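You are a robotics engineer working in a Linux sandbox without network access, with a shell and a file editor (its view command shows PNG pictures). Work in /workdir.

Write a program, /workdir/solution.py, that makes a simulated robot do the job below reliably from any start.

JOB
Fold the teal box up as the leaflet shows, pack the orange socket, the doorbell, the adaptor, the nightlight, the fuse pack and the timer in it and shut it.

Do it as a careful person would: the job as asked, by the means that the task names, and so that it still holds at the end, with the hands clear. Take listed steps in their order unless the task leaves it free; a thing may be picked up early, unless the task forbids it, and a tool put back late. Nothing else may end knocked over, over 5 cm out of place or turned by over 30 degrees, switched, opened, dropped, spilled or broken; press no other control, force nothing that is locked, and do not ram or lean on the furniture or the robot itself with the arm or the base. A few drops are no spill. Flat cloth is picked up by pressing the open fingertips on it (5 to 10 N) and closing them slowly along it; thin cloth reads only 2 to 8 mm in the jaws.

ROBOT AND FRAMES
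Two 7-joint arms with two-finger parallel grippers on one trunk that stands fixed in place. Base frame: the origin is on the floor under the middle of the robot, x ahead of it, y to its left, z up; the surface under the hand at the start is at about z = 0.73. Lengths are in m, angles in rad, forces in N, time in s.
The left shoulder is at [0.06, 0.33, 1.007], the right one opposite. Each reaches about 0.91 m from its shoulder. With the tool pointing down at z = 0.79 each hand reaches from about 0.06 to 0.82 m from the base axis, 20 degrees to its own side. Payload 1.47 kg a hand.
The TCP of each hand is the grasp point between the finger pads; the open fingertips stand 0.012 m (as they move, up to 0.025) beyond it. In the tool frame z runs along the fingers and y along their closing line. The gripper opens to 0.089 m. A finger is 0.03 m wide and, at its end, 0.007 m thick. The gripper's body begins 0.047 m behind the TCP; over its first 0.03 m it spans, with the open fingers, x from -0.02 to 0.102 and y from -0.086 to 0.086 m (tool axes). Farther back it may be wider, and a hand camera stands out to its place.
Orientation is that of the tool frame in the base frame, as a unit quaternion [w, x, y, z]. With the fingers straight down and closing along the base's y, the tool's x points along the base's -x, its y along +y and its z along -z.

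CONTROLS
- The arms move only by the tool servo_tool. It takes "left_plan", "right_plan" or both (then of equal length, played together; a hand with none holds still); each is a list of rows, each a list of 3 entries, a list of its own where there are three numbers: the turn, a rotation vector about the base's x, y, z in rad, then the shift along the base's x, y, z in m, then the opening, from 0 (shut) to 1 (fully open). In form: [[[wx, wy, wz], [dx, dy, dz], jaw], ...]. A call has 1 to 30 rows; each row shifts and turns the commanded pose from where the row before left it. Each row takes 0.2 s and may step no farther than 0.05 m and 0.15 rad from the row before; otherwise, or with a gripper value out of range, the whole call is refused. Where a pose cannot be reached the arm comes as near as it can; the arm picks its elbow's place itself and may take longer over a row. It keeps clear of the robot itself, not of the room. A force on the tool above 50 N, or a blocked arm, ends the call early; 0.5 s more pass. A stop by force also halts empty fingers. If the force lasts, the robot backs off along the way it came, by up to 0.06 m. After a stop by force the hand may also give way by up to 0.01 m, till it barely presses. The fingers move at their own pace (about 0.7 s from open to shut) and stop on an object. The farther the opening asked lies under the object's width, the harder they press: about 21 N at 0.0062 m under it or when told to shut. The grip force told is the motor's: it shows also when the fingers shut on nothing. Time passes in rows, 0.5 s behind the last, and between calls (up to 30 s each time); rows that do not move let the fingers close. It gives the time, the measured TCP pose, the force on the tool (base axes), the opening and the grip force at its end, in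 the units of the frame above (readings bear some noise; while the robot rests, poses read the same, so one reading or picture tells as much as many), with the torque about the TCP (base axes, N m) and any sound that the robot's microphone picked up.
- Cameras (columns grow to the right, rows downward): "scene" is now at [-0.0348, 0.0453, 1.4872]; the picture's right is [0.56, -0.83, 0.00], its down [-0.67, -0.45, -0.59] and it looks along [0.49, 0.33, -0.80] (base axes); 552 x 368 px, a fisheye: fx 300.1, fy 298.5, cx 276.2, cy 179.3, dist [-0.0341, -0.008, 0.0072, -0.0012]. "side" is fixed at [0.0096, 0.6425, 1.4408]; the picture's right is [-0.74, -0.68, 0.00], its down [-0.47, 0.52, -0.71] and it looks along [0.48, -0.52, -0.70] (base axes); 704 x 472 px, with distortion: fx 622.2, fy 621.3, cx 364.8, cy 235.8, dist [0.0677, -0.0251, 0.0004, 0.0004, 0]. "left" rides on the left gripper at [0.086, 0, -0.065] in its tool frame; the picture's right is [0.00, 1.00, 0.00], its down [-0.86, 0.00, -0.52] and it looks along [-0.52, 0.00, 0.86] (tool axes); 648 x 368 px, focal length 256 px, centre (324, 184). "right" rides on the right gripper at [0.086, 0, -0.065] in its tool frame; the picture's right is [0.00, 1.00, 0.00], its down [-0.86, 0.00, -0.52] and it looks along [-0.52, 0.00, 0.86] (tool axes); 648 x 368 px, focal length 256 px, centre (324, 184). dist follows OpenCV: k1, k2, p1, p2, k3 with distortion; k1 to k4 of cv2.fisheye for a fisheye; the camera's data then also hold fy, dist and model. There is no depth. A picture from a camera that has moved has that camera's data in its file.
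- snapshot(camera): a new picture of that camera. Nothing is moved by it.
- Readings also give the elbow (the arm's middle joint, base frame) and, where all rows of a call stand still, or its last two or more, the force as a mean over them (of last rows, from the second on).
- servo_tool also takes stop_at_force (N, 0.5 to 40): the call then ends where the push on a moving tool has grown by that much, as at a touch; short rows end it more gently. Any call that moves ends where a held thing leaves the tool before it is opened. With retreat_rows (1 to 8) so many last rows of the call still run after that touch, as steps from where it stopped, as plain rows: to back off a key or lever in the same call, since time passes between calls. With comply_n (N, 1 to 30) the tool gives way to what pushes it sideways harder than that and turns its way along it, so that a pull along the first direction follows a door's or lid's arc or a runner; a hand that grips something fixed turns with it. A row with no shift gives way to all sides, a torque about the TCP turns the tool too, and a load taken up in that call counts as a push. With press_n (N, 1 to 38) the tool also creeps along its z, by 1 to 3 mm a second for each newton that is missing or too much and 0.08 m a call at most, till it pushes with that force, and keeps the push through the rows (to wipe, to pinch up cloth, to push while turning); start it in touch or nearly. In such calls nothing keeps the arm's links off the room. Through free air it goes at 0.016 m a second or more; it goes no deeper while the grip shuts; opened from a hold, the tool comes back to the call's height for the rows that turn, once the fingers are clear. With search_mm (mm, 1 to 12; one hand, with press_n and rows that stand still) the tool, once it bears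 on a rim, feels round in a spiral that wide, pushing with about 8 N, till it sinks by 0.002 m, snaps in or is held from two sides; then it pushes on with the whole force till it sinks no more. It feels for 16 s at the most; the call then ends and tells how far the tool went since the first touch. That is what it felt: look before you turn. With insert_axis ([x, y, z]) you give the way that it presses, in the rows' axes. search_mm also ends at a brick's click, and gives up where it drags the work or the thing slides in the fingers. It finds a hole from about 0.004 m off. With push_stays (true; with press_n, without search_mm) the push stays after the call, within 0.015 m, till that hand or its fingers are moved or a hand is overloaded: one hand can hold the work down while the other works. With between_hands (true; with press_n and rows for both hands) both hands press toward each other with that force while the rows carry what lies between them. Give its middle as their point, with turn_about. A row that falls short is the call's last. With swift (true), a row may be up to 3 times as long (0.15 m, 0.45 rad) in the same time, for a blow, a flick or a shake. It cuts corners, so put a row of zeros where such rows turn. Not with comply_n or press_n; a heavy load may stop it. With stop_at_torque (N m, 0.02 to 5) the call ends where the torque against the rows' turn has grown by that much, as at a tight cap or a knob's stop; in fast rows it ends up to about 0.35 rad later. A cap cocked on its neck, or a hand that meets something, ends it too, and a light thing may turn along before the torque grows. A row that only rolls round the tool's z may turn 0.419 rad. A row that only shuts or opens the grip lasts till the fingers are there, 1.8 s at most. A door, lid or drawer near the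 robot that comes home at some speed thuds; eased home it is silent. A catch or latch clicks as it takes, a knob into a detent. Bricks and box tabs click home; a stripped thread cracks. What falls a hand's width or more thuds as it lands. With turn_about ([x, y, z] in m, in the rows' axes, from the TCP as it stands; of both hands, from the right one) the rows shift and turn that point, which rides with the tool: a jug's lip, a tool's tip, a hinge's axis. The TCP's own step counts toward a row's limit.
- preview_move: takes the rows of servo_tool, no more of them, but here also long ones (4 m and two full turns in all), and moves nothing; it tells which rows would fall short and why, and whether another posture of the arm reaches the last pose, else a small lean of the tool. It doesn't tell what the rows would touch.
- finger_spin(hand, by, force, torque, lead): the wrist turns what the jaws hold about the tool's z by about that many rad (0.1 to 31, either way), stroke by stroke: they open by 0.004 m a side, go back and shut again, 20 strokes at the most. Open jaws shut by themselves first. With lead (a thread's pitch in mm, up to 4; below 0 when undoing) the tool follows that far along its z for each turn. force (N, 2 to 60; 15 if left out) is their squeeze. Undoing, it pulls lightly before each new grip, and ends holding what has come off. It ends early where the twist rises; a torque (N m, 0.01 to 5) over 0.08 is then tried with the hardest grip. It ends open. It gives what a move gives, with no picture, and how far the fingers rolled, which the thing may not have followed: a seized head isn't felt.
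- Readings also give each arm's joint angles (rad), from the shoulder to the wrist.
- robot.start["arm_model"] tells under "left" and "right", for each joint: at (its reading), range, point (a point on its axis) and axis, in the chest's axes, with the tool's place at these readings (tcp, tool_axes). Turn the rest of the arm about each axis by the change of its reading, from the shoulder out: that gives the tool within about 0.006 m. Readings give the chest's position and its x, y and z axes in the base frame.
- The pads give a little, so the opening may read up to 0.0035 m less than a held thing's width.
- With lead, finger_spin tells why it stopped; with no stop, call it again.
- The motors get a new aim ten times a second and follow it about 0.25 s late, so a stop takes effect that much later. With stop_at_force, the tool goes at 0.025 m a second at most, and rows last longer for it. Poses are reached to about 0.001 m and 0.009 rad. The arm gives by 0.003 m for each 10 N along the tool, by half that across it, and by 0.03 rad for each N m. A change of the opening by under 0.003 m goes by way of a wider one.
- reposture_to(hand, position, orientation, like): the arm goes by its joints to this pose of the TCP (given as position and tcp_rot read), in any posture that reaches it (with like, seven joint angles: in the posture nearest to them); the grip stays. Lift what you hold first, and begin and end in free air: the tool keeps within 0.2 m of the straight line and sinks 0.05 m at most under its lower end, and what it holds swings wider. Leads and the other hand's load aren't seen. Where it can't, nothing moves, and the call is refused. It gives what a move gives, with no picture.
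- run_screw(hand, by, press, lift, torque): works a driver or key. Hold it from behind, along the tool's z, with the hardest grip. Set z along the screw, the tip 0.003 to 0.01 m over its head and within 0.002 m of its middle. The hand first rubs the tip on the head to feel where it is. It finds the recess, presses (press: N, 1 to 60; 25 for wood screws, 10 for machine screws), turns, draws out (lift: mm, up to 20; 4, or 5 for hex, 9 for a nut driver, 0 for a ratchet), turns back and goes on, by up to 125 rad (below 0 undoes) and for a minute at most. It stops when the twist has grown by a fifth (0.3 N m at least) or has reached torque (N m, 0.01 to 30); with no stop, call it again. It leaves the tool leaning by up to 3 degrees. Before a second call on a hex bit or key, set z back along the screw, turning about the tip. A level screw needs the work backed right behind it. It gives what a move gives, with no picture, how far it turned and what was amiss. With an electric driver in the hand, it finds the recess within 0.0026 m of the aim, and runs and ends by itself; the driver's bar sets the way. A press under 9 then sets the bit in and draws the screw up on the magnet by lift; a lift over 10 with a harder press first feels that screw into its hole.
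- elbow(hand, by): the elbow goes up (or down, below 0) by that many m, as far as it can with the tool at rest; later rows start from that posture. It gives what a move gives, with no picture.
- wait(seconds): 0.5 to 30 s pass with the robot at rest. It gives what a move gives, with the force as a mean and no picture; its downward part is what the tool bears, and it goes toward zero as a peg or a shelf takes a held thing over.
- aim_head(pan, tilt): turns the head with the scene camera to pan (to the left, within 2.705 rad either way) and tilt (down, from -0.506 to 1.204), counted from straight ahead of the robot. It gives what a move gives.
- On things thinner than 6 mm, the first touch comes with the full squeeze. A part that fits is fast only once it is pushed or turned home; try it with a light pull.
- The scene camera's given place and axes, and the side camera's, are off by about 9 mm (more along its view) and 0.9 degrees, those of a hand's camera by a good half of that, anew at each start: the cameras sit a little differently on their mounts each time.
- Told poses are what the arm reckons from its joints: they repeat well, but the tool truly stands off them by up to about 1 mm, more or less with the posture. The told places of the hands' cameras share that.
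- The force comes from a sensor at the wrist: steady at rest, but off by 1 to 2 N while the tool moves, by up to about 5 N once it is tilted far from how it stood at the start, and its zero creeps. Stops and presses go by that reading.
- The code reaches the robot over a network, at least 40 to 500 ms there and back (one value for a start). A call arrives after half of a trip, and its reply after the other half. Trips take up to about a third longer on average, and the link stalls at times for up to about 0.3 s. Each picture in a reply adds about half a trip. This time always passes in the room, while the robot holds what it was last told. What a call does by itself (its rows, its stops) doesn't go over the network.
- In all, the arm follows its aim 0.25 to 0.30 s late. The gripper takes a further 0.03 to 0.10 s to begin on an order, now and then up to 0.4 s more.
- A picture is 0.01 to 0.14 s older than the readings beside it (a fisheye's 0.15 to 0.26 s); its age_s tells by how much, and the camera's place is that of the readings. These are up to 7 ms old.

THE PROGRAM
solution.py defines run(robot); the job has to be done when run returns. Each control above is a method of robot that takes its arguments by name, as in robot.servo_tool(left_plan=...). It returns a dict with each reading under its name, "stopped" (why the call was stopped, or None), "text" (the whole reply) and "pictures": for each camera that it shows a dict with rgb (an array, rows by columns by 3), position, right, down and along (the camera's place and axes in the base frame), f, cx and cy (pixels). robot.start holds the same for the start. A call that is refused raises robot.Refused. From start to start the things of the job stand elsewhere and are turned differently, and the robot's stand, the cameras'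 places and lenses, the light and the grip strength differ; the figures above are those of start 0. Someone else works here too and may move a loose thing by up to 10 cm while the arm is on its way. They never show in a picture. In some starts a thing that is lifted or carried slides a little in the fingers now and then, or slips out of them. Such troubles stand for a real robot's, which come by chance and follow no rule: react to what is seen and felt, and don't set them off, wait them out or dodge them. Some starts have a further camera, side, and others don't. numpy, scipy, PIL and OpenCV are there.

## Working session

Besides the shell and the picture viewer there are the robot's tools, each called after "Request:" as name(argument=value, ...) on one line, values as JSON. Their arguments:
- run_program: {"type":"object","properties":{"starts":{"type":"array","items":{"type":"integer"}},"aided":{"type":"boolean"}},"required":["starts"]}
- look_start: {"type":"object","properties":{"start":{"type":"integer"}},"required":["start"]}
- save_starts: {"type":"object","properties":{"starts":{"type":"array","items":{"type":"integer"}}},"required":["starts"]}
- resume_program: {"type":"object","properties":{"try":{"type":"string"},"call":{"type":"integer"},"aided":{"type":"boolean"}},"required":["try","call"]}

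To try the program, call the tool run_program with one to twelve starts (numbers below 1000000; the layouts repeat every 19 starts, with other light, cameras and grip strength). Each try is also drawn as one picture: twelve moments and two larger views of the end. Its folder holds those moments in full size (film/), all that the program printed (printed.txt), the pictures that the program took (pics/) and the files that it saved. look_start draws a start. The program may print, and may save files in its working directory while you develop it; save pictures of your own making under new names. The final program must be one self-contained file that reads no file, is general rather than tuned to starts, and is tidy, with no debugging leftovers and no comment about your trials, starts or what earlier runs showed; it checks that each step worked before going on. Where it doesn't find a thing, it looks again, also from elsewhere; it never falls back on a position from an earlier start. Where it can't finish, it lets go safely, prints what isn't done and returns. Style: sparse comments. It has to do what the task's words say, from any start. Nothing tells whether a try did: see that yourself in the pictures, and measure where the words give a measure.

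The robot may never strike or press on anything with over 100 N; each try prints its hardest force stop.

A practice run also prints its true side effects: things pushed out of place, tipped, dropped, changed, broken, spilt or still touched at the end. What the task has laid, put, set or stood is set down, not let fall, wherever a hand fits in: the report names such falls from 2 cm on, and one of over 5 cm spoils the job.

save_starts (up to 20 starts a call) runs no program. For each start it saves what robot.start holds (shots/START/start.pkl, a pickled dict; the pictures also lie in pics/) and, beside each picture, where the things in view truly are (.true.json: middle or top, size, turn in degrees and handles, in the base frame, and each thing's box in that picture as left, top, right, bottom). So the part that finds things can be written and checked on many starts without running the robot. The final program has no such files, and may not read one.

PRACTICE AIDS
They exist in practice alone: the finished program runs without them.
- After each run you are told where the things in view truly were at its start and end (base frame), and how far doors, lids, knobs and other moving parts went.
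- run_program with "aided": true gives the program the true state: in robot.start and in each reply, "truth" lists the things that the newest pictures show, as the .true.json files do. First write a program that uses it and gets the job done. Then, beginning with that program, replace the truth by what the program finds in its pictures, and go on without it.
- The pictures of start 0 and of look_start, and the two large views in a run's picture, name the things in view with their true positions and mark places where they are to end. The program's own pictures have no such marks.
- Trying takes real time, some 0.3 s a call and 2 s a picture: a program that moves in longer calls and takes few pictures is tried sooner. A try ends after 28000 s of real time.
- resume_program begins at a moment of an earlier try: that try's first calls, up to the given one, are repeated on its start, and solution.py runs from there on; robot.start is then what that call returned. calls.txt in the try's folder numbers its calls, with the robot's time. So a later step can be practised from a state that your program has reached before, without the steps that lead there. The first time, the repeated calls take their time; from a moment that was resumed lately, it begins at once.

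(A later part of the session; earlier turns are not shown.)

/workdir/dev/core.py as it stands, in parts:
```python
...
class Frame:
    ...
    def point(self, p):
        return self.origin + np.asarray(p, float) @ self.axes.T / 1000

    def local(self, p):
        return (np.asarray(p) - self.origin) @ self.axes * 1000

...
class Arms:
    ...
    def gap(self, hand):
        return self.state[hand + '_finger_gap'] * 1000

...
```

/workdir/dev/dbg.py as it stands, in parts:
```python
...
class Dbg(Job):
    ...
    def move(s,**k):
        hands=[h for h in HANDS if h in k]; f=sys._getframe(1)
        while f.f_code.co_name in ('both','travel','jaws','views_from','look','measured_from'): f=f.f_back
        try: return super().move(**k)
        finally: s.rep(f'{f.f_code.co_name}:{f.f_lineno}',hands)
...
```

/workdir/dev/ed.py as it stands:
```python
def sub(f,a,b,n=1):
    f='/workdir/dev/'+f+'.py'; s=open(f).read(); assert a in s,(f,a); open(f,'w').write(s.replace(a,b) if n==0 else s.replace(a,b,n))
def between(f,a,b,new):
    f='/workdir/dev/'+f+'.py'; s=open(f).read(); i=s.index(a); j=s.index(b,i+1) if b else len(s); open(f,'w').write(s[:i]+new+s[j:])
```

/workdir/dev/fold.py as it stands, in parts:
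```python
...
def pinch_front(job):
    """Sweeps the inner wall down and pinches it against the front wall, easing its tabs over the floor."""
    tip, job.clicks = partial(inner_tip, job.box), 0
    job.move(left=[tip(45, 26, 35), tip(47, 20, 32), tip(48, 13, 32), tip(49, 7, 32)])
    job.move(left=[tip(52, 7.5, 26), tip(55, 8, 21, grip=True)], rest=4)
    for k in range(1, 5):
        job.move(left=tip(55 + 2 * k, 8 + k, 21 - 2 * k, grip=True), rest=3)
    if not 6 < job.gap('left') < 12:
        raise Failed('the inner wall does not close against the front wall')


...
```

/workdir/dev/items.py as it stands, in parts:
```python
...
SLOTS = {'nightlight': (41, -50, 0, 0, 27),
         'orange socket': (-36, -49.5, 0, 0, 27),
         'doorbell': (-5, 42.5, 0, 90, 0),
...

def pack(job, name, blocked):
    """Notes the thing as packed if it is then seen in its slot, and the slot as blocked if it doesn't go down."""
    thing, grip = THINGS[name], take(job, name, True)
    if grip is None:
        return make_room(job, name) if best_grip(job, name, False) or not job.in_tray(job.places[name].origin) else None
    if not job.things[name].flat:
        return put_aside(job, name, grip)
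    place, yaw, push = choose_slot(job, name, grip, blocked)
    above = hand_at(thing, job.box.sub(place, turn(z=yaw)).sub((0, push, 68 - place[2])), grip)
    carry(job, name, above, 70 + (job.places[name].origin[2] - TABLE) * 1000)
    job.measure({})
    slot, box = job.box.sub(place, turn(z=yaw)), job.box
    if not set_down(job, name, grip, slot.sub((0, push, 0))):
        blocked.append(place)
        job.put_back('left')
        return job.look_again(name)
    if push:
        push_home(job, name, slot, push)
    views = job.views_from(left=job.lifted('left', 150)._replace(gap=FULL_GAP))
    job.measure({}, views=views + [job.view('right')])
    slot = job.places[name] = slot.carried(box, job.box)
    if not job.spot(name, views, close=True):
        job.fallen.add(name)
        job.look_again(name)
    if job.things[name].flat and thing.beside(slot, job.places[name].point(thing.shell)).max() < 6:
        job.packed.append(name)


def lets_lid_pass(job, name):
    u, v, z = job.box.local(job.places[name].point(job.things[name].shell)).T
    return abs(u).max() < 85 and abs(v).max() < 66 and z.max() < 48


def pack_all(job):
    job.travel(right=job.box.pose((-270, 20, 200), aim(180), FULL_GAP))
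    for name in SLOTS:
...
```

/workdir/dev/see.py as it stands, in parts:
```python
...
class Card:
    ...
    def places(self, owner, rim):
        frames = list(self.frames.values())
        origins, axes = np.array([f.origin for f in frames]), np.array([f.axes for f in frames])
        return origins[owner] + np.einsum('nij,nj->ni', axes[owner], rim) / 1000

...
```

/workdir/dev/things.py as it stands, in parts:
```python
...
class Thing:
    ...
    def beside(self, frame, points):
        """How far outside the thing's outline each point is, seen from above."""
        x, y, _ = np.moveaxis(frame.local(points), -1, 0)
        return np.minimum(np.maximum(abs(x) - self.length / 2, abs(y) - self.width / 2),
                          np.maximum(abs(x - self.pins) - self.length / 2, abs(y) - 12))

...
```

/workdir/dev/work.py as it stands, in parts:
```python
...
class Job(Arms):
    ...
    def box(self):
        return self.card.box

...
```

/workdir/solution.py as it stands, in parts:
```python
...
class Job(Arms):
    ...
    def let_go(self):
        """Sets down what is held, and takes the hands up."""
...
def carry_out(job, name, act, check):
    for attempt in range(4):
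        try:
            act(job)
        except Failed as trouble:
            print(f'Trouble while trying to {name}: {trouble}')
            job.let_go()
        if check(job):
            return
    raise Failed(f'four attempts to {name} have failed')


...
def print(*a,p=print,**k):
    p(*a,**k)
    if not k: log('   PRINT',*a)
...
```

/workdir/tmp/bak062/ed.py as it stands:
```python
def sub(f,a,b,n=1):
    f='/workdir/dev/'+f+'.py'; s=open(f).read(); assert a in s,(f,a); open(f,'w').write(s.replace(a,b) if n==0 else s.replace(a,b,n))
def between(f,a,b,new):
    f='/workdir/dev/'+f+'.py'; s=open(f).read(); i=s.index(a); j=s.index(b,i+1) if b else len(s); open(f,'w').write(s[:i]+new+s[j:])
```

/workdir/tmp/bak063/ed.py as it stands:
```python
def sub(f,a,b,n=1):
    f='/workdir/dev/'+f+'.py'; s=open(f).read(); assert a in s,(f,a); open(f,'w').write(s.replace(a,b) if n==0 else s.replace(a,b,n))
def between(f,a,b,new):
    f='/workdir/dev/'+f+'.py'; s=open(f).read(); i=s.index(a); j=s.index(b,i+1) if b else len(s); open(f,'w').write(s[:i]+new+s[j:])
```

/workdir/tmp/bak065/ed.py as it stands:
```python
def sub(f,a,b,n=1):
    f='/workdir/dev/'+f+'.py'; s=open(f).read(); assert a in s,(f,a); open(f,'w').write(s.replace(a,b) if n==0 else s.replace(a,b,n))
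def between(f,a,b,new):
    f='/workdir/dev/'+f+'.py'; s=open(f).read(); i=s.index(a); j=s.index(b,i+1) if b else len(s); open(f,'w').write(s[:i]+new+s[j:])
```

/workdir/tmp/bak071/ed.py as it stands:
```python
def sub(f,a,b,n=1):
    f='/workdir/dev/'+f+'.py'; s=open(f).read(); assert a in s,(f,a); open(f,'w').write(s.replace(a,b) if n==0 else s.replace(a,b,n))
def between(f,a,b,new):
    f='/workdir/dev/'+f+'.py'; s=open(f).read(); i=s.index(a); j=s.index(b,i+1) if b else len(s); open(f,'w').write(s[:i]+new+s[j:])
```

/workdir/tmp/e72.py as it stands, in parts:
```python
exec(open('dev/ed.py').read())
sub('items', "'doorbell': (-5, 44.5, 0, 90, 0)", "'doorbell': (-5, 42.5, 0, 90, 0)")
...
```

```bash
cd /workdir && cat > tmp/e73.py <<'EOF'
exec(open('dev/ed.py').read())
sub('items', "'orange socket': (-36, -49.5, 0, 0, 27)", "'orange socket': (-35, -49.5, 0, 0, 27)")
sub('items', '''def lets_lid_pass(job, name):
    u, v, z = job.box.local(job.places[name].point(job.things[name].shell)).T
    return abs(u).max() < 85 and abs(v).max() < 66 and z.max() < 48


''', '')
sub('items', '''def pack(job, name, blocked):''', '''def lets_lid_pass(job, name):
    """Whether the thing lies in the tray, clear of where the wings and the flap go down along its walls."""
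    u, v, z = job.box.local(job.places[name].point(job.things[name].shell)).T
    return abs(u).max() < 84.5 and -74 < v.min() and v.max() < 60.3 and z.max() < 48


def pack(job, name, blocked):''')
sub('items', '''    if job.things[name].flat and thing.beside(slot, job.places[name].point(thing.shell)).max() < 6:
''', '''    astray = thing.beside(slot, job.places[name].point(thing.shell)).max()
    if job.things[name].flat and astray < 6 and lets_lid_pass(job, name):
''')
sub('fold', '''    for k in range(1, 5):
        job.move(left=tip(55 + 2 * k, 8 + k, 21 - 2 * k, grip=True), rest=3)
''', '''    for k in range(1, 7):
        if k < 5 or job.gap('left') > 11.5:
            job.move(left=tip(55 + 2 * k, 8 + k, 21 - 2 * k, grip=True), rest=3)
''')
EOF
python3 tmp/e73.py; diff -r tmp/bak071 dev 2>/dev/null | grep -v '^Only' | head -80; cat dev/see.py dev/table.py
```

```text
diff -r tmp/bak071/fold.py dev/fold.py
190,191c190,192
<     for k in range(1, 5):
<         job.move(left=tip(55 + 2 * k, 8 + k, 21 - 2 * k, grip=True), rest=3)
---
>     for k in range(1, 7):
>         if k < 5 or job.gap('left') > 11.5:
>             job.move(left=tip(55 + 2 * k, 8 + k, 21 - 2 * k, grip=True), rest=3)
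diff -r tmp/bak071/items.py dev/items.py
7,11c7,11
<          'orange socket': (-36, -49.5, 0, 0, 27),
<          'doorbell': (-5, 44.5, 0, 90, 0),
<          'fuse pack': (-4, -0.5, 90, 0, 0),
<          'adaptor': (-63, 4, 0, 0, 0),
<          'timer': (59, 10, 180, 0, 0)}
---
>          'orange socket': (-35, -49.5, 0, 0, 27),
>          'doorbell': (-5, 42.5, 0, 90, 0),
>          'fuse pack': (-4, -2.5, 90, 0, 0),
>          'adaptor': (-62, 4, 0, 0, 0),
>          'timer': (58, 10, 180, 0, 0)}
284c284
<         judge, front, cost = (room, 60, 0) if z == CARD else (room_on_top, 35, 4)
---
>         judge, front, cost = (room, 58.5, 0) if z == CARD else (room_on_top, 35, 4)
318a319,324
> def lets_lid_pass(job, name):
>     """Whether the thing lies in the tray, clear of where the wings and the flap go down along its walls."""
>     u, v, z = job.box.local(job.places[name].point(job.things[name].shell)).T
>     return abs(u).max() < 84.5 and -74 < v.min() and v.max() < 60.3 and z.max() < 48
> 
> 
343c349,350
<     if job.things[name].flat and thing.beside(slot, job.places[name].point(thing.shell)).max() < 6:
---
>     astray = thing.beside(slot, job.places[name].point(thing.shell)).max()
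>     if job.things[name].flat and astray < 6 and lets_lid_pass(job, name):
345,349d351
< 
< 
< def lets_lid_pass(job, name):
<     u, v, z = job.box.local(job.places[name].point(job.things[name].shell)).T
<     return abs(u).max() < 85 and abs(v).max() < 66 and z.max() < 48
diff -r tmp/bak071/main.py dev/main.py
17c17
<          ('tuck the flap in', tuck_flap, partial(lid_beyond, least=174)))
---
>          ('tuck the flap in', tuck_flap, partial(lid_beyond, least=177.5)))


def sample(image, uv):
    flat = uv.reshape(-1, 2).astype(np.float32)
    rows = np.resize(flat, (len(flat) // 1024 + 1, 1024, 2))
    values = cv2.remap(image, rows, None, cv2.INTER_LINEAR)
    return values.reshape(-1)[:len(flat)].reshape(uv.shape[:-1])


def unit(v):
    return v / (np.linalg.norm(v, axis=-1, keepdims=True) + 1e-12)


def disc(size):
    return cv2.getStructuringElement(cv2.MORPH_ELLIPSE, (size, size))


class Mounts:
    """Corrections to the told places of both hand cameras, in mm and degrees, and the weight they have so far.
    Each camera has a shift and a turn on its hand, and a smaller one that comes from the arm."""

    def __init__(self, values=(0,) * 24):
        spread = np.array([(6, 6, 10), (0.6,) * 3, (0.7,) * 3, (0.15,) * 3] * 2)
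        self.values, self.weight = np.array(values, float), np.diag(1 / spread.ravel())


class View:
    """A hand camera's picture."""

    def __init__(self, hand, picture, corrections):
        self.hand, self.f, self.centre = hand, picture['f'], np.array([picture['cx'], picture['cy']]) - 0.5
        self.told = Frame(picture['position'], np.stack([picture[k] for k in ('right', 'down', 'along')], 1))
        self.remount(corrections)
        self.rgb = cv2.GaussianBlur(picture['rgb'].astype(np.float32), (0, 0), 0.6)
        r, g, b = cv2.split(self.rgb)
        self.green = g - r
        self.teal = np.minimum(g - r, 2 * (1.25 * g - b)) / (g + r + 12)
        dark = (self.rgb.max(2) < 62) & (self.teal < 0.08)
        thick = cv2.morphologyEx(dark.astype(np.uint8), cv2.MORPH_OPEN, disc(9))
        self.clear = cv2.erode(1 - thick, disc(9), borderValue=0).astype(np.float32)

    def remount(self, corrections):
        shift, angles, arm_shift, arm_angles = corrections.reshape(2, 4, 3)[HANDS.index(self.hand)]
        told = Frame(self.told.origin + arm_shift / 1000, turn(*arm_angles) @ self.told.axes)
        self.eye = told.sub(shift, turn(*angles))

    def pixels(self, points):
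        p = self.eye.local(points)
        return self.centre + self.f * p[..., :2] / np.maximum(p[..., 2:], 1)

    @cached_property
    def colours(self):
        """A map for each colour, above 0 where it shows, judged against the table top nearby."""
        r, g, b = cv2.split(self.rgb)
        hue = (g - b) / np.maximum(r - b, 1)
        brown = (r - b) / (r + b + 20) * (hue > 0.15) * (hue < 0.52)
        usual = np.median(self.rgb[brown > 0.22], 0) if np.sum(brown > 0.22) > 2000 else (165., 102., 66.)
        woody = (brown > 0.4 * (usual[0] - usual[2]) / (usual[0] + usual[2] + 20)) & (r - b > 35)
        wood = np.where(woody[..., None], self.rgb, usual)[4::8, 4::8].astype(np.uint8)
        r0, g0, b0 = cv2.split(cv2.resize(cv2.medianBlur(wood, 25).astype(np.float32), r.shape[::-1]))
        warm = (r + g - 2 * b) / (r + g + b + 90) * (r0 + g0 + b0 + 90) / (r0 + g0 - 2 * b0)
        red = (r - g) / (r + g + 16)
        rosy = np.minimum.reduce([2 * (0.15 - hue), (r - g - 40) / 60, 2 * (g / (r + 1) - 0.42)])
        cold = np.maximum(np.minimum(0.5 - warm, 4 * (0.08 - self.teal)), rosy)
        blue = np.minimum(b - r - 25, b - 1.2 * g) / 100
        dull = np.minimum.reduce([cold, 4 * (0.125 - red), -blue])
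        vivid = np.minimum((r - g) / (r0 - g0), (r - b) / (r0 - b0))
        orange = np.minimum.reduce([vivid - np.interp(r / r0, [1.15, 1.45], [1.22, 0.85]), r / r0 - 0.9, 3 * (0.56 - hue)])
        glaring = np.minimum.reduce([(r - 246) / 20, (r - b - 125) / 100, 3 * (0.62 - hue)])
        yellow = np.minimum.reduce([3 * (hue - 0.57), (r - b - 42) / 50, red * 10 + 0.4])
        pale = np.minimum.reduce([(r - 232) / 40, 5 * (0.095 - red), np.maximum(r - b - 42, -2) / 50])
        maps = dict(cold=cold, blue=blue, orange=np.minimum(np.maximum(orange, glaring), 3 * hue),
                    yellow=np.maximum(yellow, pale),
                    pink=np.minimum.reduce([cold, 5 * (red + 1.5 * (b - g) / (r + g + 16) - 0.07), r / r0 - 0.8]),
                    white=np.minimum.reduce([dull, g / g0 - 1.45]),
                    grey=np.minimum(dull, r / r0 - 0.55),
                    black=np.minimum.reduce([cold, 0.78 - r / r0, -blue]),
                    gold=np.minimum.reduce([3 * (hue - 0.52), 3 * ((r - b) / (r + b + 20) - 0.11),
                                            np.maximum(r / r0 - 0.9, hue - 0.72)]))
        maps['wood'] = np.minimum.reduce([warm - 0.4, 3 * (0.56 - hue), (r - b - 25) / 50, -maps['orange']])
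        return {name: level.astype(np.float32) for name, level in maps.items()}

    def vote(self, colour, points):
        """1 where the colour shows, -1 where it doesn't, 0 beyond the picture."""
        return np.clip(8 * sample(self.colours[colour], self.pixels(points)), -1, 1)

    def silhouette(self, colour, points):
        """1 on patches of this colour and -1 off them; 0 on those that, like the fingers, run out of the picture."""
        mask = cv2.morphologyEx((self.colours[colour] > 0).astype(np.uint8), cv2.MORPH_OPEN, disc(3))
        labels = label(mask)[0]
        whole = binary_fill_holes(mask & ~np.isin(labels, np.append(labels[[0, -1]], labels[:, [0, -1]])))
        return sample(np.where(whole, 1, mask - 1.).astype(np.float32), self.pixels(points))

    def edges(self, uv, outward, reach, of_card):
        """How far along `outward` the card ends, or else the colour changes; nan where it doesn't."""
        steps = np.arange(-reach - 2, reach + 2.1, 0.5)
        line = uv[:, None] + outward[:, None] * steps[:, None]
        if of_card:
            green, teal = sample(self.green, line), sample(self.teal, line) > 0.12
            drop = np.roll(green, 1, 1) - np.roll(green, -1, 1)
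            peak = np.roll(teal, 4, 1) & ~(np.roll(teal, -2, 1) & np.roll(teal, -4, 1)) & (drop > 0)
        else:
            rgb = np.stack([sample(channel, line) for channel in cv2.split(self.rgb)], -1)
            drop = np.linalg.norm(np.roll(rgb, 1, 1) - np.roll(rgb, -1, 1), axis=2)
            peak = drop > 8
        peak &= (drop >= np.roll(drop, 1, 1)) & (drop > np.roll(drop, -1, 1)) & (np.abs(steps) <= reach)
        best = np.argmax(peak * drop / (1 + (steps / reach) ** 2 * 2), 1)
        k = np.arange(len(uv))
        before, top, after = (drop[k, np.clip(best + d, 0, len(steps) - 1)] for d in (-1, 0, 1))
        offset = steps[best] + 0.25 * (after - before) / np.maximum(2 * top - before - after, 1e-6)
        return np.where(peak.any(1), offset, np.nan)


def mirrored(half):
    return half + [(-u, v) for u, v in half[::-1]]


def panels():
    """name: (parent, direction in which it leaves its hinge, outline on the flat blank from the hinge on)"""
    table = {'base': (None, None, mirrored([(91.5, -74), (91.5, 74.5)])),
             'front': ('base', (0, 1), mirrored([(92.8, 74.5), (92.8, 123.5)])),
             'top': ('front', (0, 1), mirrored([(88.7, 123.5), (88.7, 129.5)])),
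             'inner': ('top', (0, 1), mirrored([(88.7, 129.5), (85.7, 176.5)])),
             'back': ('base', (0, -1), mirrored([(90.7, -74), (90.7, -123)])),
             'lid': ('back', (0, -1), mirrored([(87, -123), (87, -261.6)])),
             'flap': ('lid', (0, -1), mirrored([(82, -261.6), (70, -301.6)]))}
    wing = [(0, 7), (9, 9), (16, 14), (23, 21), (32, 34), (40.5, 52), (40.5, 116), (0, 131.5)]
    for su in (1, -1):
        table['side', su] = 'base', (su, 0), [(su * u, v) for u, v in ((91.5, -71), (140, -71), (140, 71), (91.5, 71))]
        table['wing', su] = 'lid', (su, 0), [(su * (87 + r), -123 - s) for r, s in wing]
        for sv, tip in ((1, 130.2), (-1, 127.3)):
            outline = (95, 71), (95, tip), (128.7, tip), (138.2, tip - 20), (138.2, 71)
            table['ear', su, sv] = ('side', su), (0, sv), [(su * u, sv * v) for u, v in outline]
    return table


class Panel:
    def __init__(self, name, parent, away, outline):
        self.parent, self.corners = parent, np.array(outline, float)
        self.hinge = np.array([*outline[0], 1.5])
        self.axis = np.array([away[1], -away[0], 0.]) if parent else None
        sides = np.roll(self.corners, -1, 0) - self.corners
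        self.normals = unit(sides[:, ::-1] * (1, -1))
        self.normals *= np.sign(np.sum(self.normals * (self.corners - self.corners.mean(0)), 1))[:, None]
        self.bounds = np.sum(self.normals * self.corners, 1)
        rim = [(*(corner + side * t), 1.5, *normal, 0)
               for corner, side, normal, length in zip(self.corners, sides, self.normals, np.linalg.norm(sides, axis=1))
               for t in np.linspace(0, 1, int(length / 5) + 2)[1:-1]]
        self.rim, self.out = np.array(rim)[:, :3], np.array(rim)[:, 3:]
        if name == 'inner':
            self.rim[(self.out[:, 1] > 0.9) & (abs(abs(self.rim[:, 0]) - 49.5) < 16.5), 1] += 3
        grid = np.mgrid[-135:136:18, -297:176:18].reshape(2, -1).T
        self.spots = np.array([(*p, 1.5) for p in grid[self.holds(grid, 3)]]).reshape(-1, 3)

    def holds(self, points, margin=0.):
        return np.all(points[:, :2] @ self.normals.T <= self.bounds - margin, 1)


PANELS = {name: Panel(name, *rest) for name, rest in panels().items()}
for _panel in PANELS.values():
    _beyond = _panel.rim + 0.4 * _panel.out
    _panel.cut = ~np.any([other.holds(_beyond) for other in PANELS.values()], 0)


class Card:
    """The box at some stage of folding: the frame of its base and the angle of each panel to its parent."""

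    def __init__(self, box, angles=None):
        self.box, self.angles = box, {**dict.fromkeys(PANELS, 0.), **(angles or {})}
        self.frames = {}
        for name, panel in PANELS.items():
            parent = self.frames.get(panel.parent, box)
            angle = self.angles[name]
            self.frames[name] = parent.swung(panel.hinge, turn(*panel.axis * angle)) if angle else parent

    def bent(self, angles):
        return Card(self.box, {**self.angles, **angles})

    def moved(self, u, v, yaw):
        return Card(self.box.sub((u, v, 0), turn(z=yaw)), self.angles)

    def hits(self, eye, points):
        """Where each ray from the eye first meets a panel, as a share of the way to its point."""
        first = np.full(len(points), np.inf)
        for name, frame in self.frames.items():
            start = frame.local(eye)
            ray = frame.local(points) - start
            t = ((3 if start[2] > 1.5 else 0) - start[2]) / np.where(ray[:, 2] == 0, 1e-9, ray[:, 2])
            met = (t > 0) & (t < first) & PANELS[name].holds(start + t[:, None] * ray)
            first[met] = t[met]
        return first

    def outline(self, view):
        """The rim points at which teal should end in this view: panel, place on it, pixel and way out."""
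        eye, parts = view.eye.origin, []
        for index, (name, frame) in enumerate(self.frames.items()):
            panel, seen_from = PANELS[name], frame.local(eye)
            lit = panel.cut & (np.sum(unit(seen_from - panel.rim) * panel.out, 1) > 0.35)
            for near, chosen in ((1, slice(None)), (-1, lit)):
                face = np.array([0, 0, near * np.sign(seen_from[2] - 1.5) * 1.5])
                rim, out, strip = panel.rim[chosen] + face, panel.out[chosen], lit[chosen]
                teal = rim + np.where(strip[:, None], 1.5 * face - 2.5 * near * out, -4 * out)
                probes = np.stack([rim, rim + np.cross(out, (0, 0, 1)), teal, rim + 2.5 * out, rim - face], 1)
                parts.append((np.full(len(rim), index), rim, strip, frame.point(probes)))
        owner, rim, strip, probes = (np.concatenate(part) for part in zip(*parts))
        uv, ahead, inner = (view.pixels(probes[:, k]) for k in range(3))
        outward = unit((ahead - uv)[:, ::-1] * (1, -1))
        depth = np.sum((uv - inner) * outward, 1)
        outward *= np.sign(depth)[:, None]
        on_rim, teal, beyond, middle = (self.hits(eye, probes[:, k]) for k in (0, 2, 3, 4))
        used = (abs(depth) > 1.2) & (sample(view.clear, uv) > 0.9) & (on_rim > 0.99) & np.isfinite(teal)
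        used &= np.where(strip, middle > 0.995, np.isinf(beyond) & (teal > 0.995))
        return owner[used], rim[used], uv[used], outward[used]

    def places(self, owner, rim):
        frames = list(self.frames.values())
        origins, axes = np.array([f.origin for f in frames]), np.array([f.axes for f in frames])
        return origins[owner] + np.einsum('nij,nj->ni', axes[owner], rim) / 1000

    def match(self, view, reach):
        owner, rim, uv, outward = self.outline(view)
        if not len(owner):
            return owner, rim, uv, outward, np.zeros(0)
        return owner, rim, uv, outward, view.edges(uv, outward, reach, True)

    def support(self, views, names=PANELS, reach=2):
        """How many of the expected rim points of these panels are seen, and how many are expected."""
        wanted = [list(PANELS).index(name) for name in names]
        offsets = np.concatenate([m[4][np.isin(m[0], wanted)] for m in (self.match(v, reach) for v in views)])
        return np.sum(np.isfinite(offsets)), len(offsets)

    def merit(self, views, names=PANELS, reach=2):
        seen, expected = self.support(views, names, reach)
        return seen - 0.5 * expected

    def share_seen(self, views, least=50):
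        seen, expected = self.support(views)
        return seen / max(expected, least)

    def fitted(self, views, free=(), mounts=None, reaches=(10, 5, 3)):
        """Fits the place and the angles named in `free`, and improves the cameras' mounts if they are given."""
        def build(x):
            for view in views if mounts else ():
                view.remount(x[-24:])
            return self.moved(*x[:3]).bent(dict(zip(free, x[3:])))

        def errors(x):
            card = build(x)
            off = np.concatenate([np.sum((view.pixels(card.places(owner, rim)) - uv) * outward, 1) - offset
                                  for view, (owner, rim, uv, outward, offset) in zip(views, matches)])
            return np.append(np.sign(off) * np.sqrt(np.log1p((4 * off / reach) ** 2)) * reach / 4, weight @ (x - first))

        first, weight = np.array([0., 0, 0, *(self.angles[name] for name in free)]), np.diag([0.02] * 3 + [0.25] * len(free))
        if mounts:
            first, weight = np.append(first, mounts.values), block_diag(weight, mounts.weight)
        x = first
        for reach in reaches:
            card = build(x)
            matches = [[part[np.isfinite(m[4])] for part in m] for m in (card.match(view, reach) for view in views)]
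            fit = least_squares(errors, x, max_nfev=12, ftol=1e-4, x_scale='jac')
            x = fit.x
        if mounts:
            mounts.values, mounts.weight = x[-24:], np.linalg.qr(fit.jac, mode='r')[-24:, -24:]
        return build(x)

    def scanned(self, views, name, angles):
        """The card as it is, or with this panel at one of the angles, whichever the views bear out best."""
        family = [name]
        for other, panel in PANELS.items():
            family += [other] if panel.parent in family else []
        return max([self.bent({name: angle}) for angle in angles] + [self], key=lambda card: card.merit(views, family, 3))

    def refined(self, views, scans, loose):
        card = self.fitted(views, reaches=(5,))
        for name, angles in scans.items():
            card = card.scanned(views, name, angles)
        free = [name for name in PANELS if name in scans or name in loose and card.angles[name]]
        return card.fitted(views, free, reaches=(6, 3, 2))

    def lid_searched(self, views):
        """The card with the back wall and the lid at whatever angles the views bear out best."""
        options = (self.bent({'back': back, 'lid': lid}) for back in range(0, 91, 9) for lid in range(-8, 97, 4))
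        return max(options, key=lambda card: card.merit(views, reach=4)).fitted(views, ['back', 'lid'], reaches=(8, 4))

    def searched(self, views, span, swing):
        """The place within span mm and swing degrees at which the card covers the teal in the views best."""
        faces = np.concatenate([self.frames[name].point(panel.spots) for name, panel in PANELS.items()])
        around = np.concatenate([self.frames[name].point((panel.rim + 9 * panel.out)[::2])
                                 for name, panel in PANELS.items()])
        shifts = np.mgrid[-span:span:17j, -span:span:17j, 0:1].reshape(3, -1).T
        yaws, best = np.linspace(-swing, swing, 2 * int(swing / 6 + 3) + 1), []
        sets = []
        for view in views:
            ring = around[np.isinf(self.hits(view.eye.origin, around))]
            signs = np.concatenate([np.ones(len(faces)), -np.ones(len(ring))])
            level = np.clip((view.teal - 0.12) * 10, -1, 1) * view.clear
            sets.append((view, self.box.local(np.concatenate([faces, ring])), signs, cv2.blur(level, (5, 5))))
        for yaw in yaws:
            merit = sum(sample(level, view.pixels(self.box.point(points @ turn(z=yaw).T + shifts[:, None]))) @ signs
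                        for view, points, signs, level in sets)
            best.append((merit.max(), *shifts[merit.argmax(), :2], yaw))
        return self.moved(*max(best)[1:])


PLAN = np.mgrid[0.1:0.95:0.005, -0.55:0.6:0.005, 0:1].transpose(1, 2, 3, 0)[:, :, 0] + (0, 0, TABLE)

# The front leaf and the open left end of the leaflet, counted from its left foot.
TENT = np.array([(0.42 * z, -y, z) for y in range(0, 470, 10) for z in range(0, 280, 10)]
                + [(x, 0, z) for z in range(0, 270, 10) for x in np.arange(0.42 * z + 10, 228 - 0.42 * z, 10)])


class Table:
    """The bare table top on PLAN, its near edge, and the leaflet that stands at the back of it."""

    def __init__(self, views, card):
        votes = np.array([view.vote('wood', PLAN) * sample(view.clear, view.pixels(PLAN)) for view in views])
        covered = np.isfinite(card.hits(card.box.point((0, 0, 1e4)), PLAN.reshape(-1, 3))).reshape(PLAN.shape[:2])
        self.bare = cv2.morphologyEx(((votes.max(0) > 0) | covered).astype(np.uint8), cv2.MORPH_CLOSE, disc(3))
        x, y = PLAN[:, 0, 0], PLAN[0, :, 1]
        self.edge = np.median(x[cv2.morphologyEx(self.bare, cv2.MORPH_OPEN, disc(5)).argmax(0)][abs(y - 0.1) < 0.35])
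        paper = (votes.min(0) < 0) & (self.bare == 0) & (x > self.edge + 0.2)[:, None]
        paper = cv2.morphologyEx(paper.astype(np.uint8), cv2.MORPH_OPEN, disc(13))
        foot = np.where(paper.any(0) & (y > -0.4), x[paper.argmax(0)] - 0.0025, np.inf)
        lines = [(at, slope) for at in np.arange(self.edge + 0.23, 0.93, 0.003) for slope in np.arange(-0.5, 0.5, 0.02)]
        on = max((abs(at + slope * y - foot) < 0.006 for at, slope in lines), key=np.sum)
        if on.sum() < 30:
            raise Failed('the leaflet was not found')
        on &= abs(y - np.median(y[on])) < 0.3
        self.line = np.polyfit(y[on], foot[on], 1)
        left = y[np.flatnonzero(np.convolve(on, np.ones(9), 'same') > 6).max()] + 0.035
        self.leaflet = Frame.on_table(self.foot(left), left, -np.degrees(np.arctan(self.line[0]))).point(TENT)

    def foot(self, y):
        return np.polyval(self.line, y)

    def clear(self, pose, approach=0):
        """Whether the hand stays off the leaflet in this pose and on so many mm of the way there."""
        return all(clearance(drawn_back(pose, back), self.leaflet) > 3 for back in range(0, approach + 1, 40))

    def setback(self, pose):
        """How far toward the robot the pose has to be moved to be off the leaflet."""
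        return next(by for by in range(0, 1000, 4) if self.clear(drawn_in(pose, by)))


def folding_place(table):
    x = min(max(0.45, table.edge + 0.16), table.foot(np.array([0, 0.1])).min() - 0.205)
    return Frame.on_table(x, 0, 0)


def packing_place(table):
    x = min(0.38, table.foot(np.array([-0.17, 0.15])).min() - 0.235)
    return Frame.on_table(max(x, table.edge + 0.078), 0, 90)
```

```bash
cd /workdir && python3 - <<'EOF'
exec(open('dev/ed.py').read())
sub('main', '''        except Failed as trouble:
            job.let_go()
            print(f'Stopped''', '''        except Exception as trouble:
            job.let_go()
            print(f'Stopped''')
EOF
dev/final && python3 -c "
import ast,sys
src=open('solution.py').read()
print(max(len(l) for l in src.splitlines()))
import importlib.util
s=importlib.util.spec_from_file_location('s','solution.py'); m=importlib.util.module_from_spec(s); s.loader.exec_module(m); print(len(m.STEPS))
"; grep -n -i -E "dbg|truth|open\(|pickle|print\(" solution.py; mkdir -p tmp/bak072 && cp dev/*.py tmp/bak072/ && cp solution.py tmp/final072.py
```

```text
 1886 12098 96831 solution.py
126
17
1870:            print(f'Trouble while trying to {name}: {trouble}')
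1884:            print(f'Stopped: {trouble}. Not done: ' + ', '.join(name for name, *_ in STEPS[done:]))
1886:    print('The box is folded, packed and shut.')
```

Request:
run_program(starts=[152,153,154,155,156,157,158,161,162,163,164,165])

```text
start 152: the program ran to its end; ended at 1114 s after 512 calls; force stops 0; side effects: none; picture: runs/072_start152/film.png
truly, at the start (base frame, m): teal box middle [0.36, 0.038, 0.731], turned 174.0 degrees; orange socket middle [0.271, 0.306, 0.74], turned -83.0 degrees; teal box inside top [0.36, 0.037, 0.733], turned 174.0 degrees; doorbell middle [0.373, 0.266, 0.74], turned 12.0 degrees; adaptor middle [0.495, 0.377, 0.74], turned -111.0 degrees; nightlight middle [0.389, 0.363, 0.74], turned 30.0 degrees; fuse pack middle [0.615, 0.217, 0.74], turned 171.0 degrees; timer middle [0.523, 0.249, 0.74], turned 76.0 degrees; teal box left side middle [0.475, 0.025, 0.731], turned to 0.0 degrees (shut 90.0, open 0.0); box leaflet middle [0.658, -0.076, 0.863], turned -92.0 degrees; teal box left back ear middle [0.464, -0.072, 0.731], turned to 0.0 degrees (shut 90.0, open 0.0); teal box left front ear middle [0.486, 0.125, 0.731], turned to -0.0 degrees (shut 90.0, open 0.0); teal box back wall middle [0.349, -0.06, 0.731], turned to -0.0 degrees (shut 90.0, open 0.0); teal box front wall middle [0.371, 0.136, 0.731], turned to -0.0 degrees (shut 90.0, open 0.0); teal box wall top middle [0.374, 0.164, 0.731], turned to -0.0 degrees (shut 90.0, open 0.0); teal box left lid wing middle [0.443, -0.168, 0.731], turned to 0.0 degrees (shut 90.0, open 0.0)
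truly, at the end (base frame, m): teal box middle [0.321, 0.001, 0.731], turned -90.0 degrees; orange socket middle [0.372, -0.036, 0.743], turned 90.0 degrees; teal box inside top [0.323, 0.001, 0.733], turned -90.0 degrees; doorbell middle [0.282, -0.005, 0.743], turned -90.0 degrees; adaptor middle [0.315, -0.055, 0.743], turned -179.0 degrees; nightlight middle [0.373, 0.047, 0.743], turned -180.0 degrees; fuse pack middle [0.325, -0.004, 0.743], turned 90.0 degrees; timer middle [0.312, 0.052, 0.743], turned 0.0 degrees; teal box left lid wing middle [0.325, 0.088, 0.762], turned to 87.7 degrees (shut 90.0, open 0.0); teal box right lid wing middle [0.325, -0.087, 0.762], turned to 87.7 degrees (shut 90.0, open 0.0); teal box left side middle [0.321, 0.092, 0.756], turned to 89.4 degrees (shut 90.0, open 0.0); teal box right side middle [0.321, -0.091, 0.756], turned to 89.2 degrees (shut 90.0, open 0.0); teal box left back ear middle [0.392, 0.065, 0.756], turned to 89.4 degrees (shut 90.0, open 0.0); teal box right back ear middle [0.392, -0.063, 0.756], turned to 89.6 degrees (shut 90.0, open 0.0); teal box left front ear middle [0.25, 0.063, 0.756], turned to 89.6 degrees (shut 90.0, open 0.0); teal box right front ear middle [0.25, -0.062, 0.756], turned to 89.6 degrees (shut 90.0, open 0.0)
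truly, parts that move: teal box left side turns from 90 (shut) to 0 (open) degrees: 0 at the start, 0 to 136 on the way, 89.4 at the end; teal box left back ear turns from 90 (shut) to 0 (open) degrees: 0 at the start, -2.2 to 159.5 on the way, 89.4 at the end; teal box left front ear turns from 90 (shut) to 0 (open) degrees: -0 at the start, -2.1 to 148.2 on the way, 89.6 at the end; teal box back wall turns from 90 (shut) to 0 (open) degrees: -0 at the start, -0.5 to 90.5 on the way, 87.4 at the end; teal box front wall turns from 90 (shut) to 0 (open) degrees: -0 at the start, -0 to 91.1 on the way, 89.4 at the end; teal box wall top turns from 90 (shut) to 0 (open) degrees: -0 at the start, -0 to 97.6 on the way, 85.3 at the end; teal box left lid wing turns from 90 (shut) to 0 (open) degrees: 0 at the start, 0 to 107.6 on the way, 87.7 at the end; teal box lid turns from 90 (shut) to 0 (open) degrees: 0 at the start, -0.3 to 92.2 on the way, 92.2 at the end
The box is folded, packed and shut.

start 153: the program ran to its end; ended at 1006 s after 422 calls; force stops 0; side effects: none; picture: runs/072_start153/film.png
truly, at the start (base frame, m): teal box middle [0.466, -0.062, 0.731], turned -180.0 degrees; orange socket middle [0.256, 0.146, 0.74], turned 95.0 degrees; teal box inside top [0.466, -0.063, 0.733], turned -180.0 degrees; doorbell middle [0.585, 0.171, 0.74], turned -174.0 degrees; adaptor middle [0.315, 0.355, 0.74], turned 157.0 degrees; nightlight middle [0.612, 0.281, 0.74], turned -26.0 degrees; fuse pack middle [0.395, 0.261, 0.74], turned -86.0 degrees; timer middle [0.385, 0.185, 0.74], turned -177.0 degrees; teal box front wall middle [0.466, 0.037, 0.731], turned to -0.0 degrees (shut 90.0, open 0.0); teal box wall top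 middle [0.466, 0.065, 0.731], turned to -0.0 degrees (shut 90.0, open 0.0); teal box right side middle [0.35, -0.062, 0.731], turned to 0.0 degrees (shut 90.0, open 0.0); teal box inner wall middle [0.466, 0.092, 0.731], turned to -0.0 degrees (shut 90.0, open 0.0); teal box left side middle [0.582, -0.061, 0.731], turned to 0.0 degrees (shut 90.0, open 0.0); teal box right front ear middle [0.35, 0.038, 0.731], turned to -0.0 degrees (shut 90.0, open 0.0); teal box back wall middle [0.467, -0.16, 0.731], turned to -0.0 degrees (shut 90.0, open 0.0); teal box left front ear middle [0.582, 0.039, 0.731], turned to -0.0 degrees (shut 90.0, open 0.0)
truly, at the end (base frame, m): teal box middle [0.371, 0.001, 0.731], turned -90.0 degrees; orange socket middle [0.42, -0.034, 0.743], turned 89.0 degrees; teal box inside top [0.372, 0.001, 0.733], turned -90.0 degrees; doorbell middle [0.327, -0.003, 0.743], turned -90.0 degrees; adaptor middle [0.362, -0.051, 0.743], turned 179.0 degrees; nightlight middle [0.421, 0.051, 0.743], turned 179.0 degrees; fuse pack middle [0.371, -0.001, 0.743], turned 89.0 degrees; timer middle [0.36, 0.053, 0.743], turned 0.0 degrees; teal box left lid wing middle [0.375, 0.089, 0.762], turned to 87.7 degrees (shut 90.0, open 0.0); teal box right lid wing middle [0.374, -0.087, 0.762], turned to 87.7 degrees (shut 90.0, open 0.0); teal box left side middle [0.371, 0.093, 0.756], turned to 89.4 degrees (shut 90.0, open 0.0); teal box right side middle [0.37, -0.091, 0.756], turned to 89.2 degrees (shut 90.0, open 0.0); teal box right back ear middle [0.441, -0.064, 0.756], turned to 89.6 degrees (shut 90.0, open 0.0); teal box left back ear middle [0.442, 0.065, 0.756], turned to 89.4 degrees (shut 90.0, open 0.0); teal box left front ear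 middle [0.3, 0.064, 0.756], turned to 89.6 degrees (shut 90.0, open 0.0); teal box right front ear middle [0.299, -0.061, 0.756], turned to 89.6 degrees (shut 90.0, open 0.0)
truly, parts that move: teal box front wall turns from 90 (shut) to 0 (open) degrees: -0 at the start, -0 to 91.1 on the way, 89.4 at the end; teal box wall top turns from 90 (shut) to 0 (open) degrees: -0 at the start, -0.1 to 97.3 on the way, 83.8 at the end; teal box right side turns from 90 (shut) to 0 (open) degrees: 0 at the start, 0 to 136.7 on the way, 89.2 at the end; teal box inner wall turns from 90 (shut) to 0 (open) degrees: -0 at the start, -0 to 109.4 on the way, 95.3 at the end; teal box left side turns from 90 (shut) to 0 (open) degrees: 0 at the start, 0 to 135.5 on the way, 89.4 at the end; teal box right front ear turns from 90 (shut) to 0 (open) degrees: -0 at the start, -2.9 to 147.1 on the way, 89.6 at the end; teal box back wall turns from 90 (shut) to 0 (open) degrees: -0 at the start, -0.3 to 90.5 on the way, 87.4 at the end; teal box left front ear turns from 90 (shut) to 0 (open) degrees: -0 at the start, -1.5 to 146.3 on the way, 89.6 at the end
The box is folded, packed and shut.

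start 154: the program ran to its end; ended at 1234 s after 487 calls; force stops 0; side effects: none; picture: runs/072_start154/film.png
truly, at the start (base frame, m): teal box middle [0.483, -0.193, 0.731], turned 179.0 degrees; orange socket middle [0.496, 0.066, 0.74], turned -170.0 degrees; teal box inside top [0.483, -0.195, 0.733], turned 179.0 degrees; doorbell middle [0.564, 0.179, 0.74], turned 115.0 degrees; adaptor middle [0.726, 0.12, 0.74], turned 20.0 degrees; nightlight middle [0.711, -0.037, 0.74], turned -155.0 degrees; fuse pack middle [0.386, 0.167, 0.74], turned 161.0 degrees; timer middle [0.611, 0.03, 0.74], turned -99.0 degrees; teal box right side middle [0.367, -0.191, 0.731], turned to 0.0 degrees (shut 90.0, open 0.0); teal box front wall middle [0.484, -0.094, 0.731], turned to -0.0 degrees (shut 90.0, open 0.0); teal box right front ear middle [0.368, -0.091, 0.731], turned to -0.0 degrees (shut 90.0, open 0.0); teal box right back ear middle [0.365, -0.289, 0.731], turned to 0.0 degrees (shut 90.0, open 0.0); teal box back wall middle [0.481, -0.292, 0.731], turned to -0.0 degrees (shut 90.0, open 0.0); teal box wall top middle [0.485, -0.066, 0.731], turned to -0.0 degrees (shut 90.0, open 0.0); teal box inner wall middle [0.485, -0.039, 0.731], turned to -0.0 degrees (shut 90.0, open 0.0); teal box left side middle [0.599, -0.195, 0.731], turned to 0.0 degrees (shut 90.0, open 0.0)
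truly, at the end (base frame, m): teal box middle [0.415, 0.002, 0.731], turned -90.0 degrees; orange socket middle [0.466, -0.03, 0.743], turned 89.0 degrees; teal box inside top [0.417, 0.002, 0.733], turned -90.0 degrees; doorbell middle [0.371, -0.001, 0.743], turned -90.0 degrees; adaptor middle [0.408, -0.052, 0.743], turned 180.0 degrees; nightlight middle [0.466, 0.054, 0.743], turned -180.0 degrees; fuse pack middle [0.415, -0.001, 0.743], turned -90.0 degrees; timer middle [0.403, 0.05, 0.743], turned 0.0 degrees; teal box left lid wing middle [0.419, 0.09, 0.762], turned to 87.8 degrees (shut 90.0, open 0.0); teal box right lid wing middle [0.419, -0.086, 0.762], turned to 87.7 degrees (shut 90.0, open 0.0); teal box left side middle [0.415, 0.094, 0.756], turned to 89.5 degrees (shut 90.0, open 0.0); teal box right side middle [0.415, -0.09, 0.756], turned to 89.2 degrees (shut 90.0, open 0.0); teal box left back ear middle [0.486, 0.066, 0.756], turned to 89.9 degrees (shut 90.0, open 0.0); teal box right back ear middle [0.486, -0.062, 0.756], turned to 90.0 degrees (shut 90.0, open 0.0); teal box right front ear middle [0.344, -0.06, 0.756], turned to 89.6 degrees (shut 90.0, open 0.0); teal box left front ear middle [0.344, 0.065, 0.756], turned to 89.6 degrees (shut 90.0, open 0.0)
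truly, parts that move: teal box right side turns from 90 (shut) to 0 (open) degrees: 0 at the start, 0 to 136.5 on the way, 89.2 at the end; teal box front wall turns from 90 (shut) to 0 (open) degrees: -0 at the start, -0 to 91.2 on the way, 89.4 at the end; teal box right front ear turns from 90 (shut) to 0 (open) degrees: -0 at the start, -2.8 to 144.5 on the way, 89.6 at the end; teal box right back ear turns from 90 (shut) to 0 (open) degrees: 0 at the start, -2.9 to 164.2 on the way, 90 at the end; teal box back wall turns from 90 (shut) to 0 (open) degrees: -0 at the start, -0.2 to 90.5 on the way, 87.5 at the end; teal box wall top turns from 90 (shut) to 0 (open) degrees: -0 at the start, -0 to 97.9 on the way, 83.4 at the end; teal box inner wall turns from 90 (shut) to 0 (open) degrees: -0 at the start, -0 to 108.8 on the way, 95.7 at the end; teal box left side turns from 90 (shut) to 0 (open) degrees: 0 at the start, 0 to 135.2 on the way, 89.5 at the end
The box is folded, packed and shut.

start 155: the program ran to its end; ended at 1242 s after 494 calls; force stops 0; side effects: none; picture: runs/072_start155/film.png
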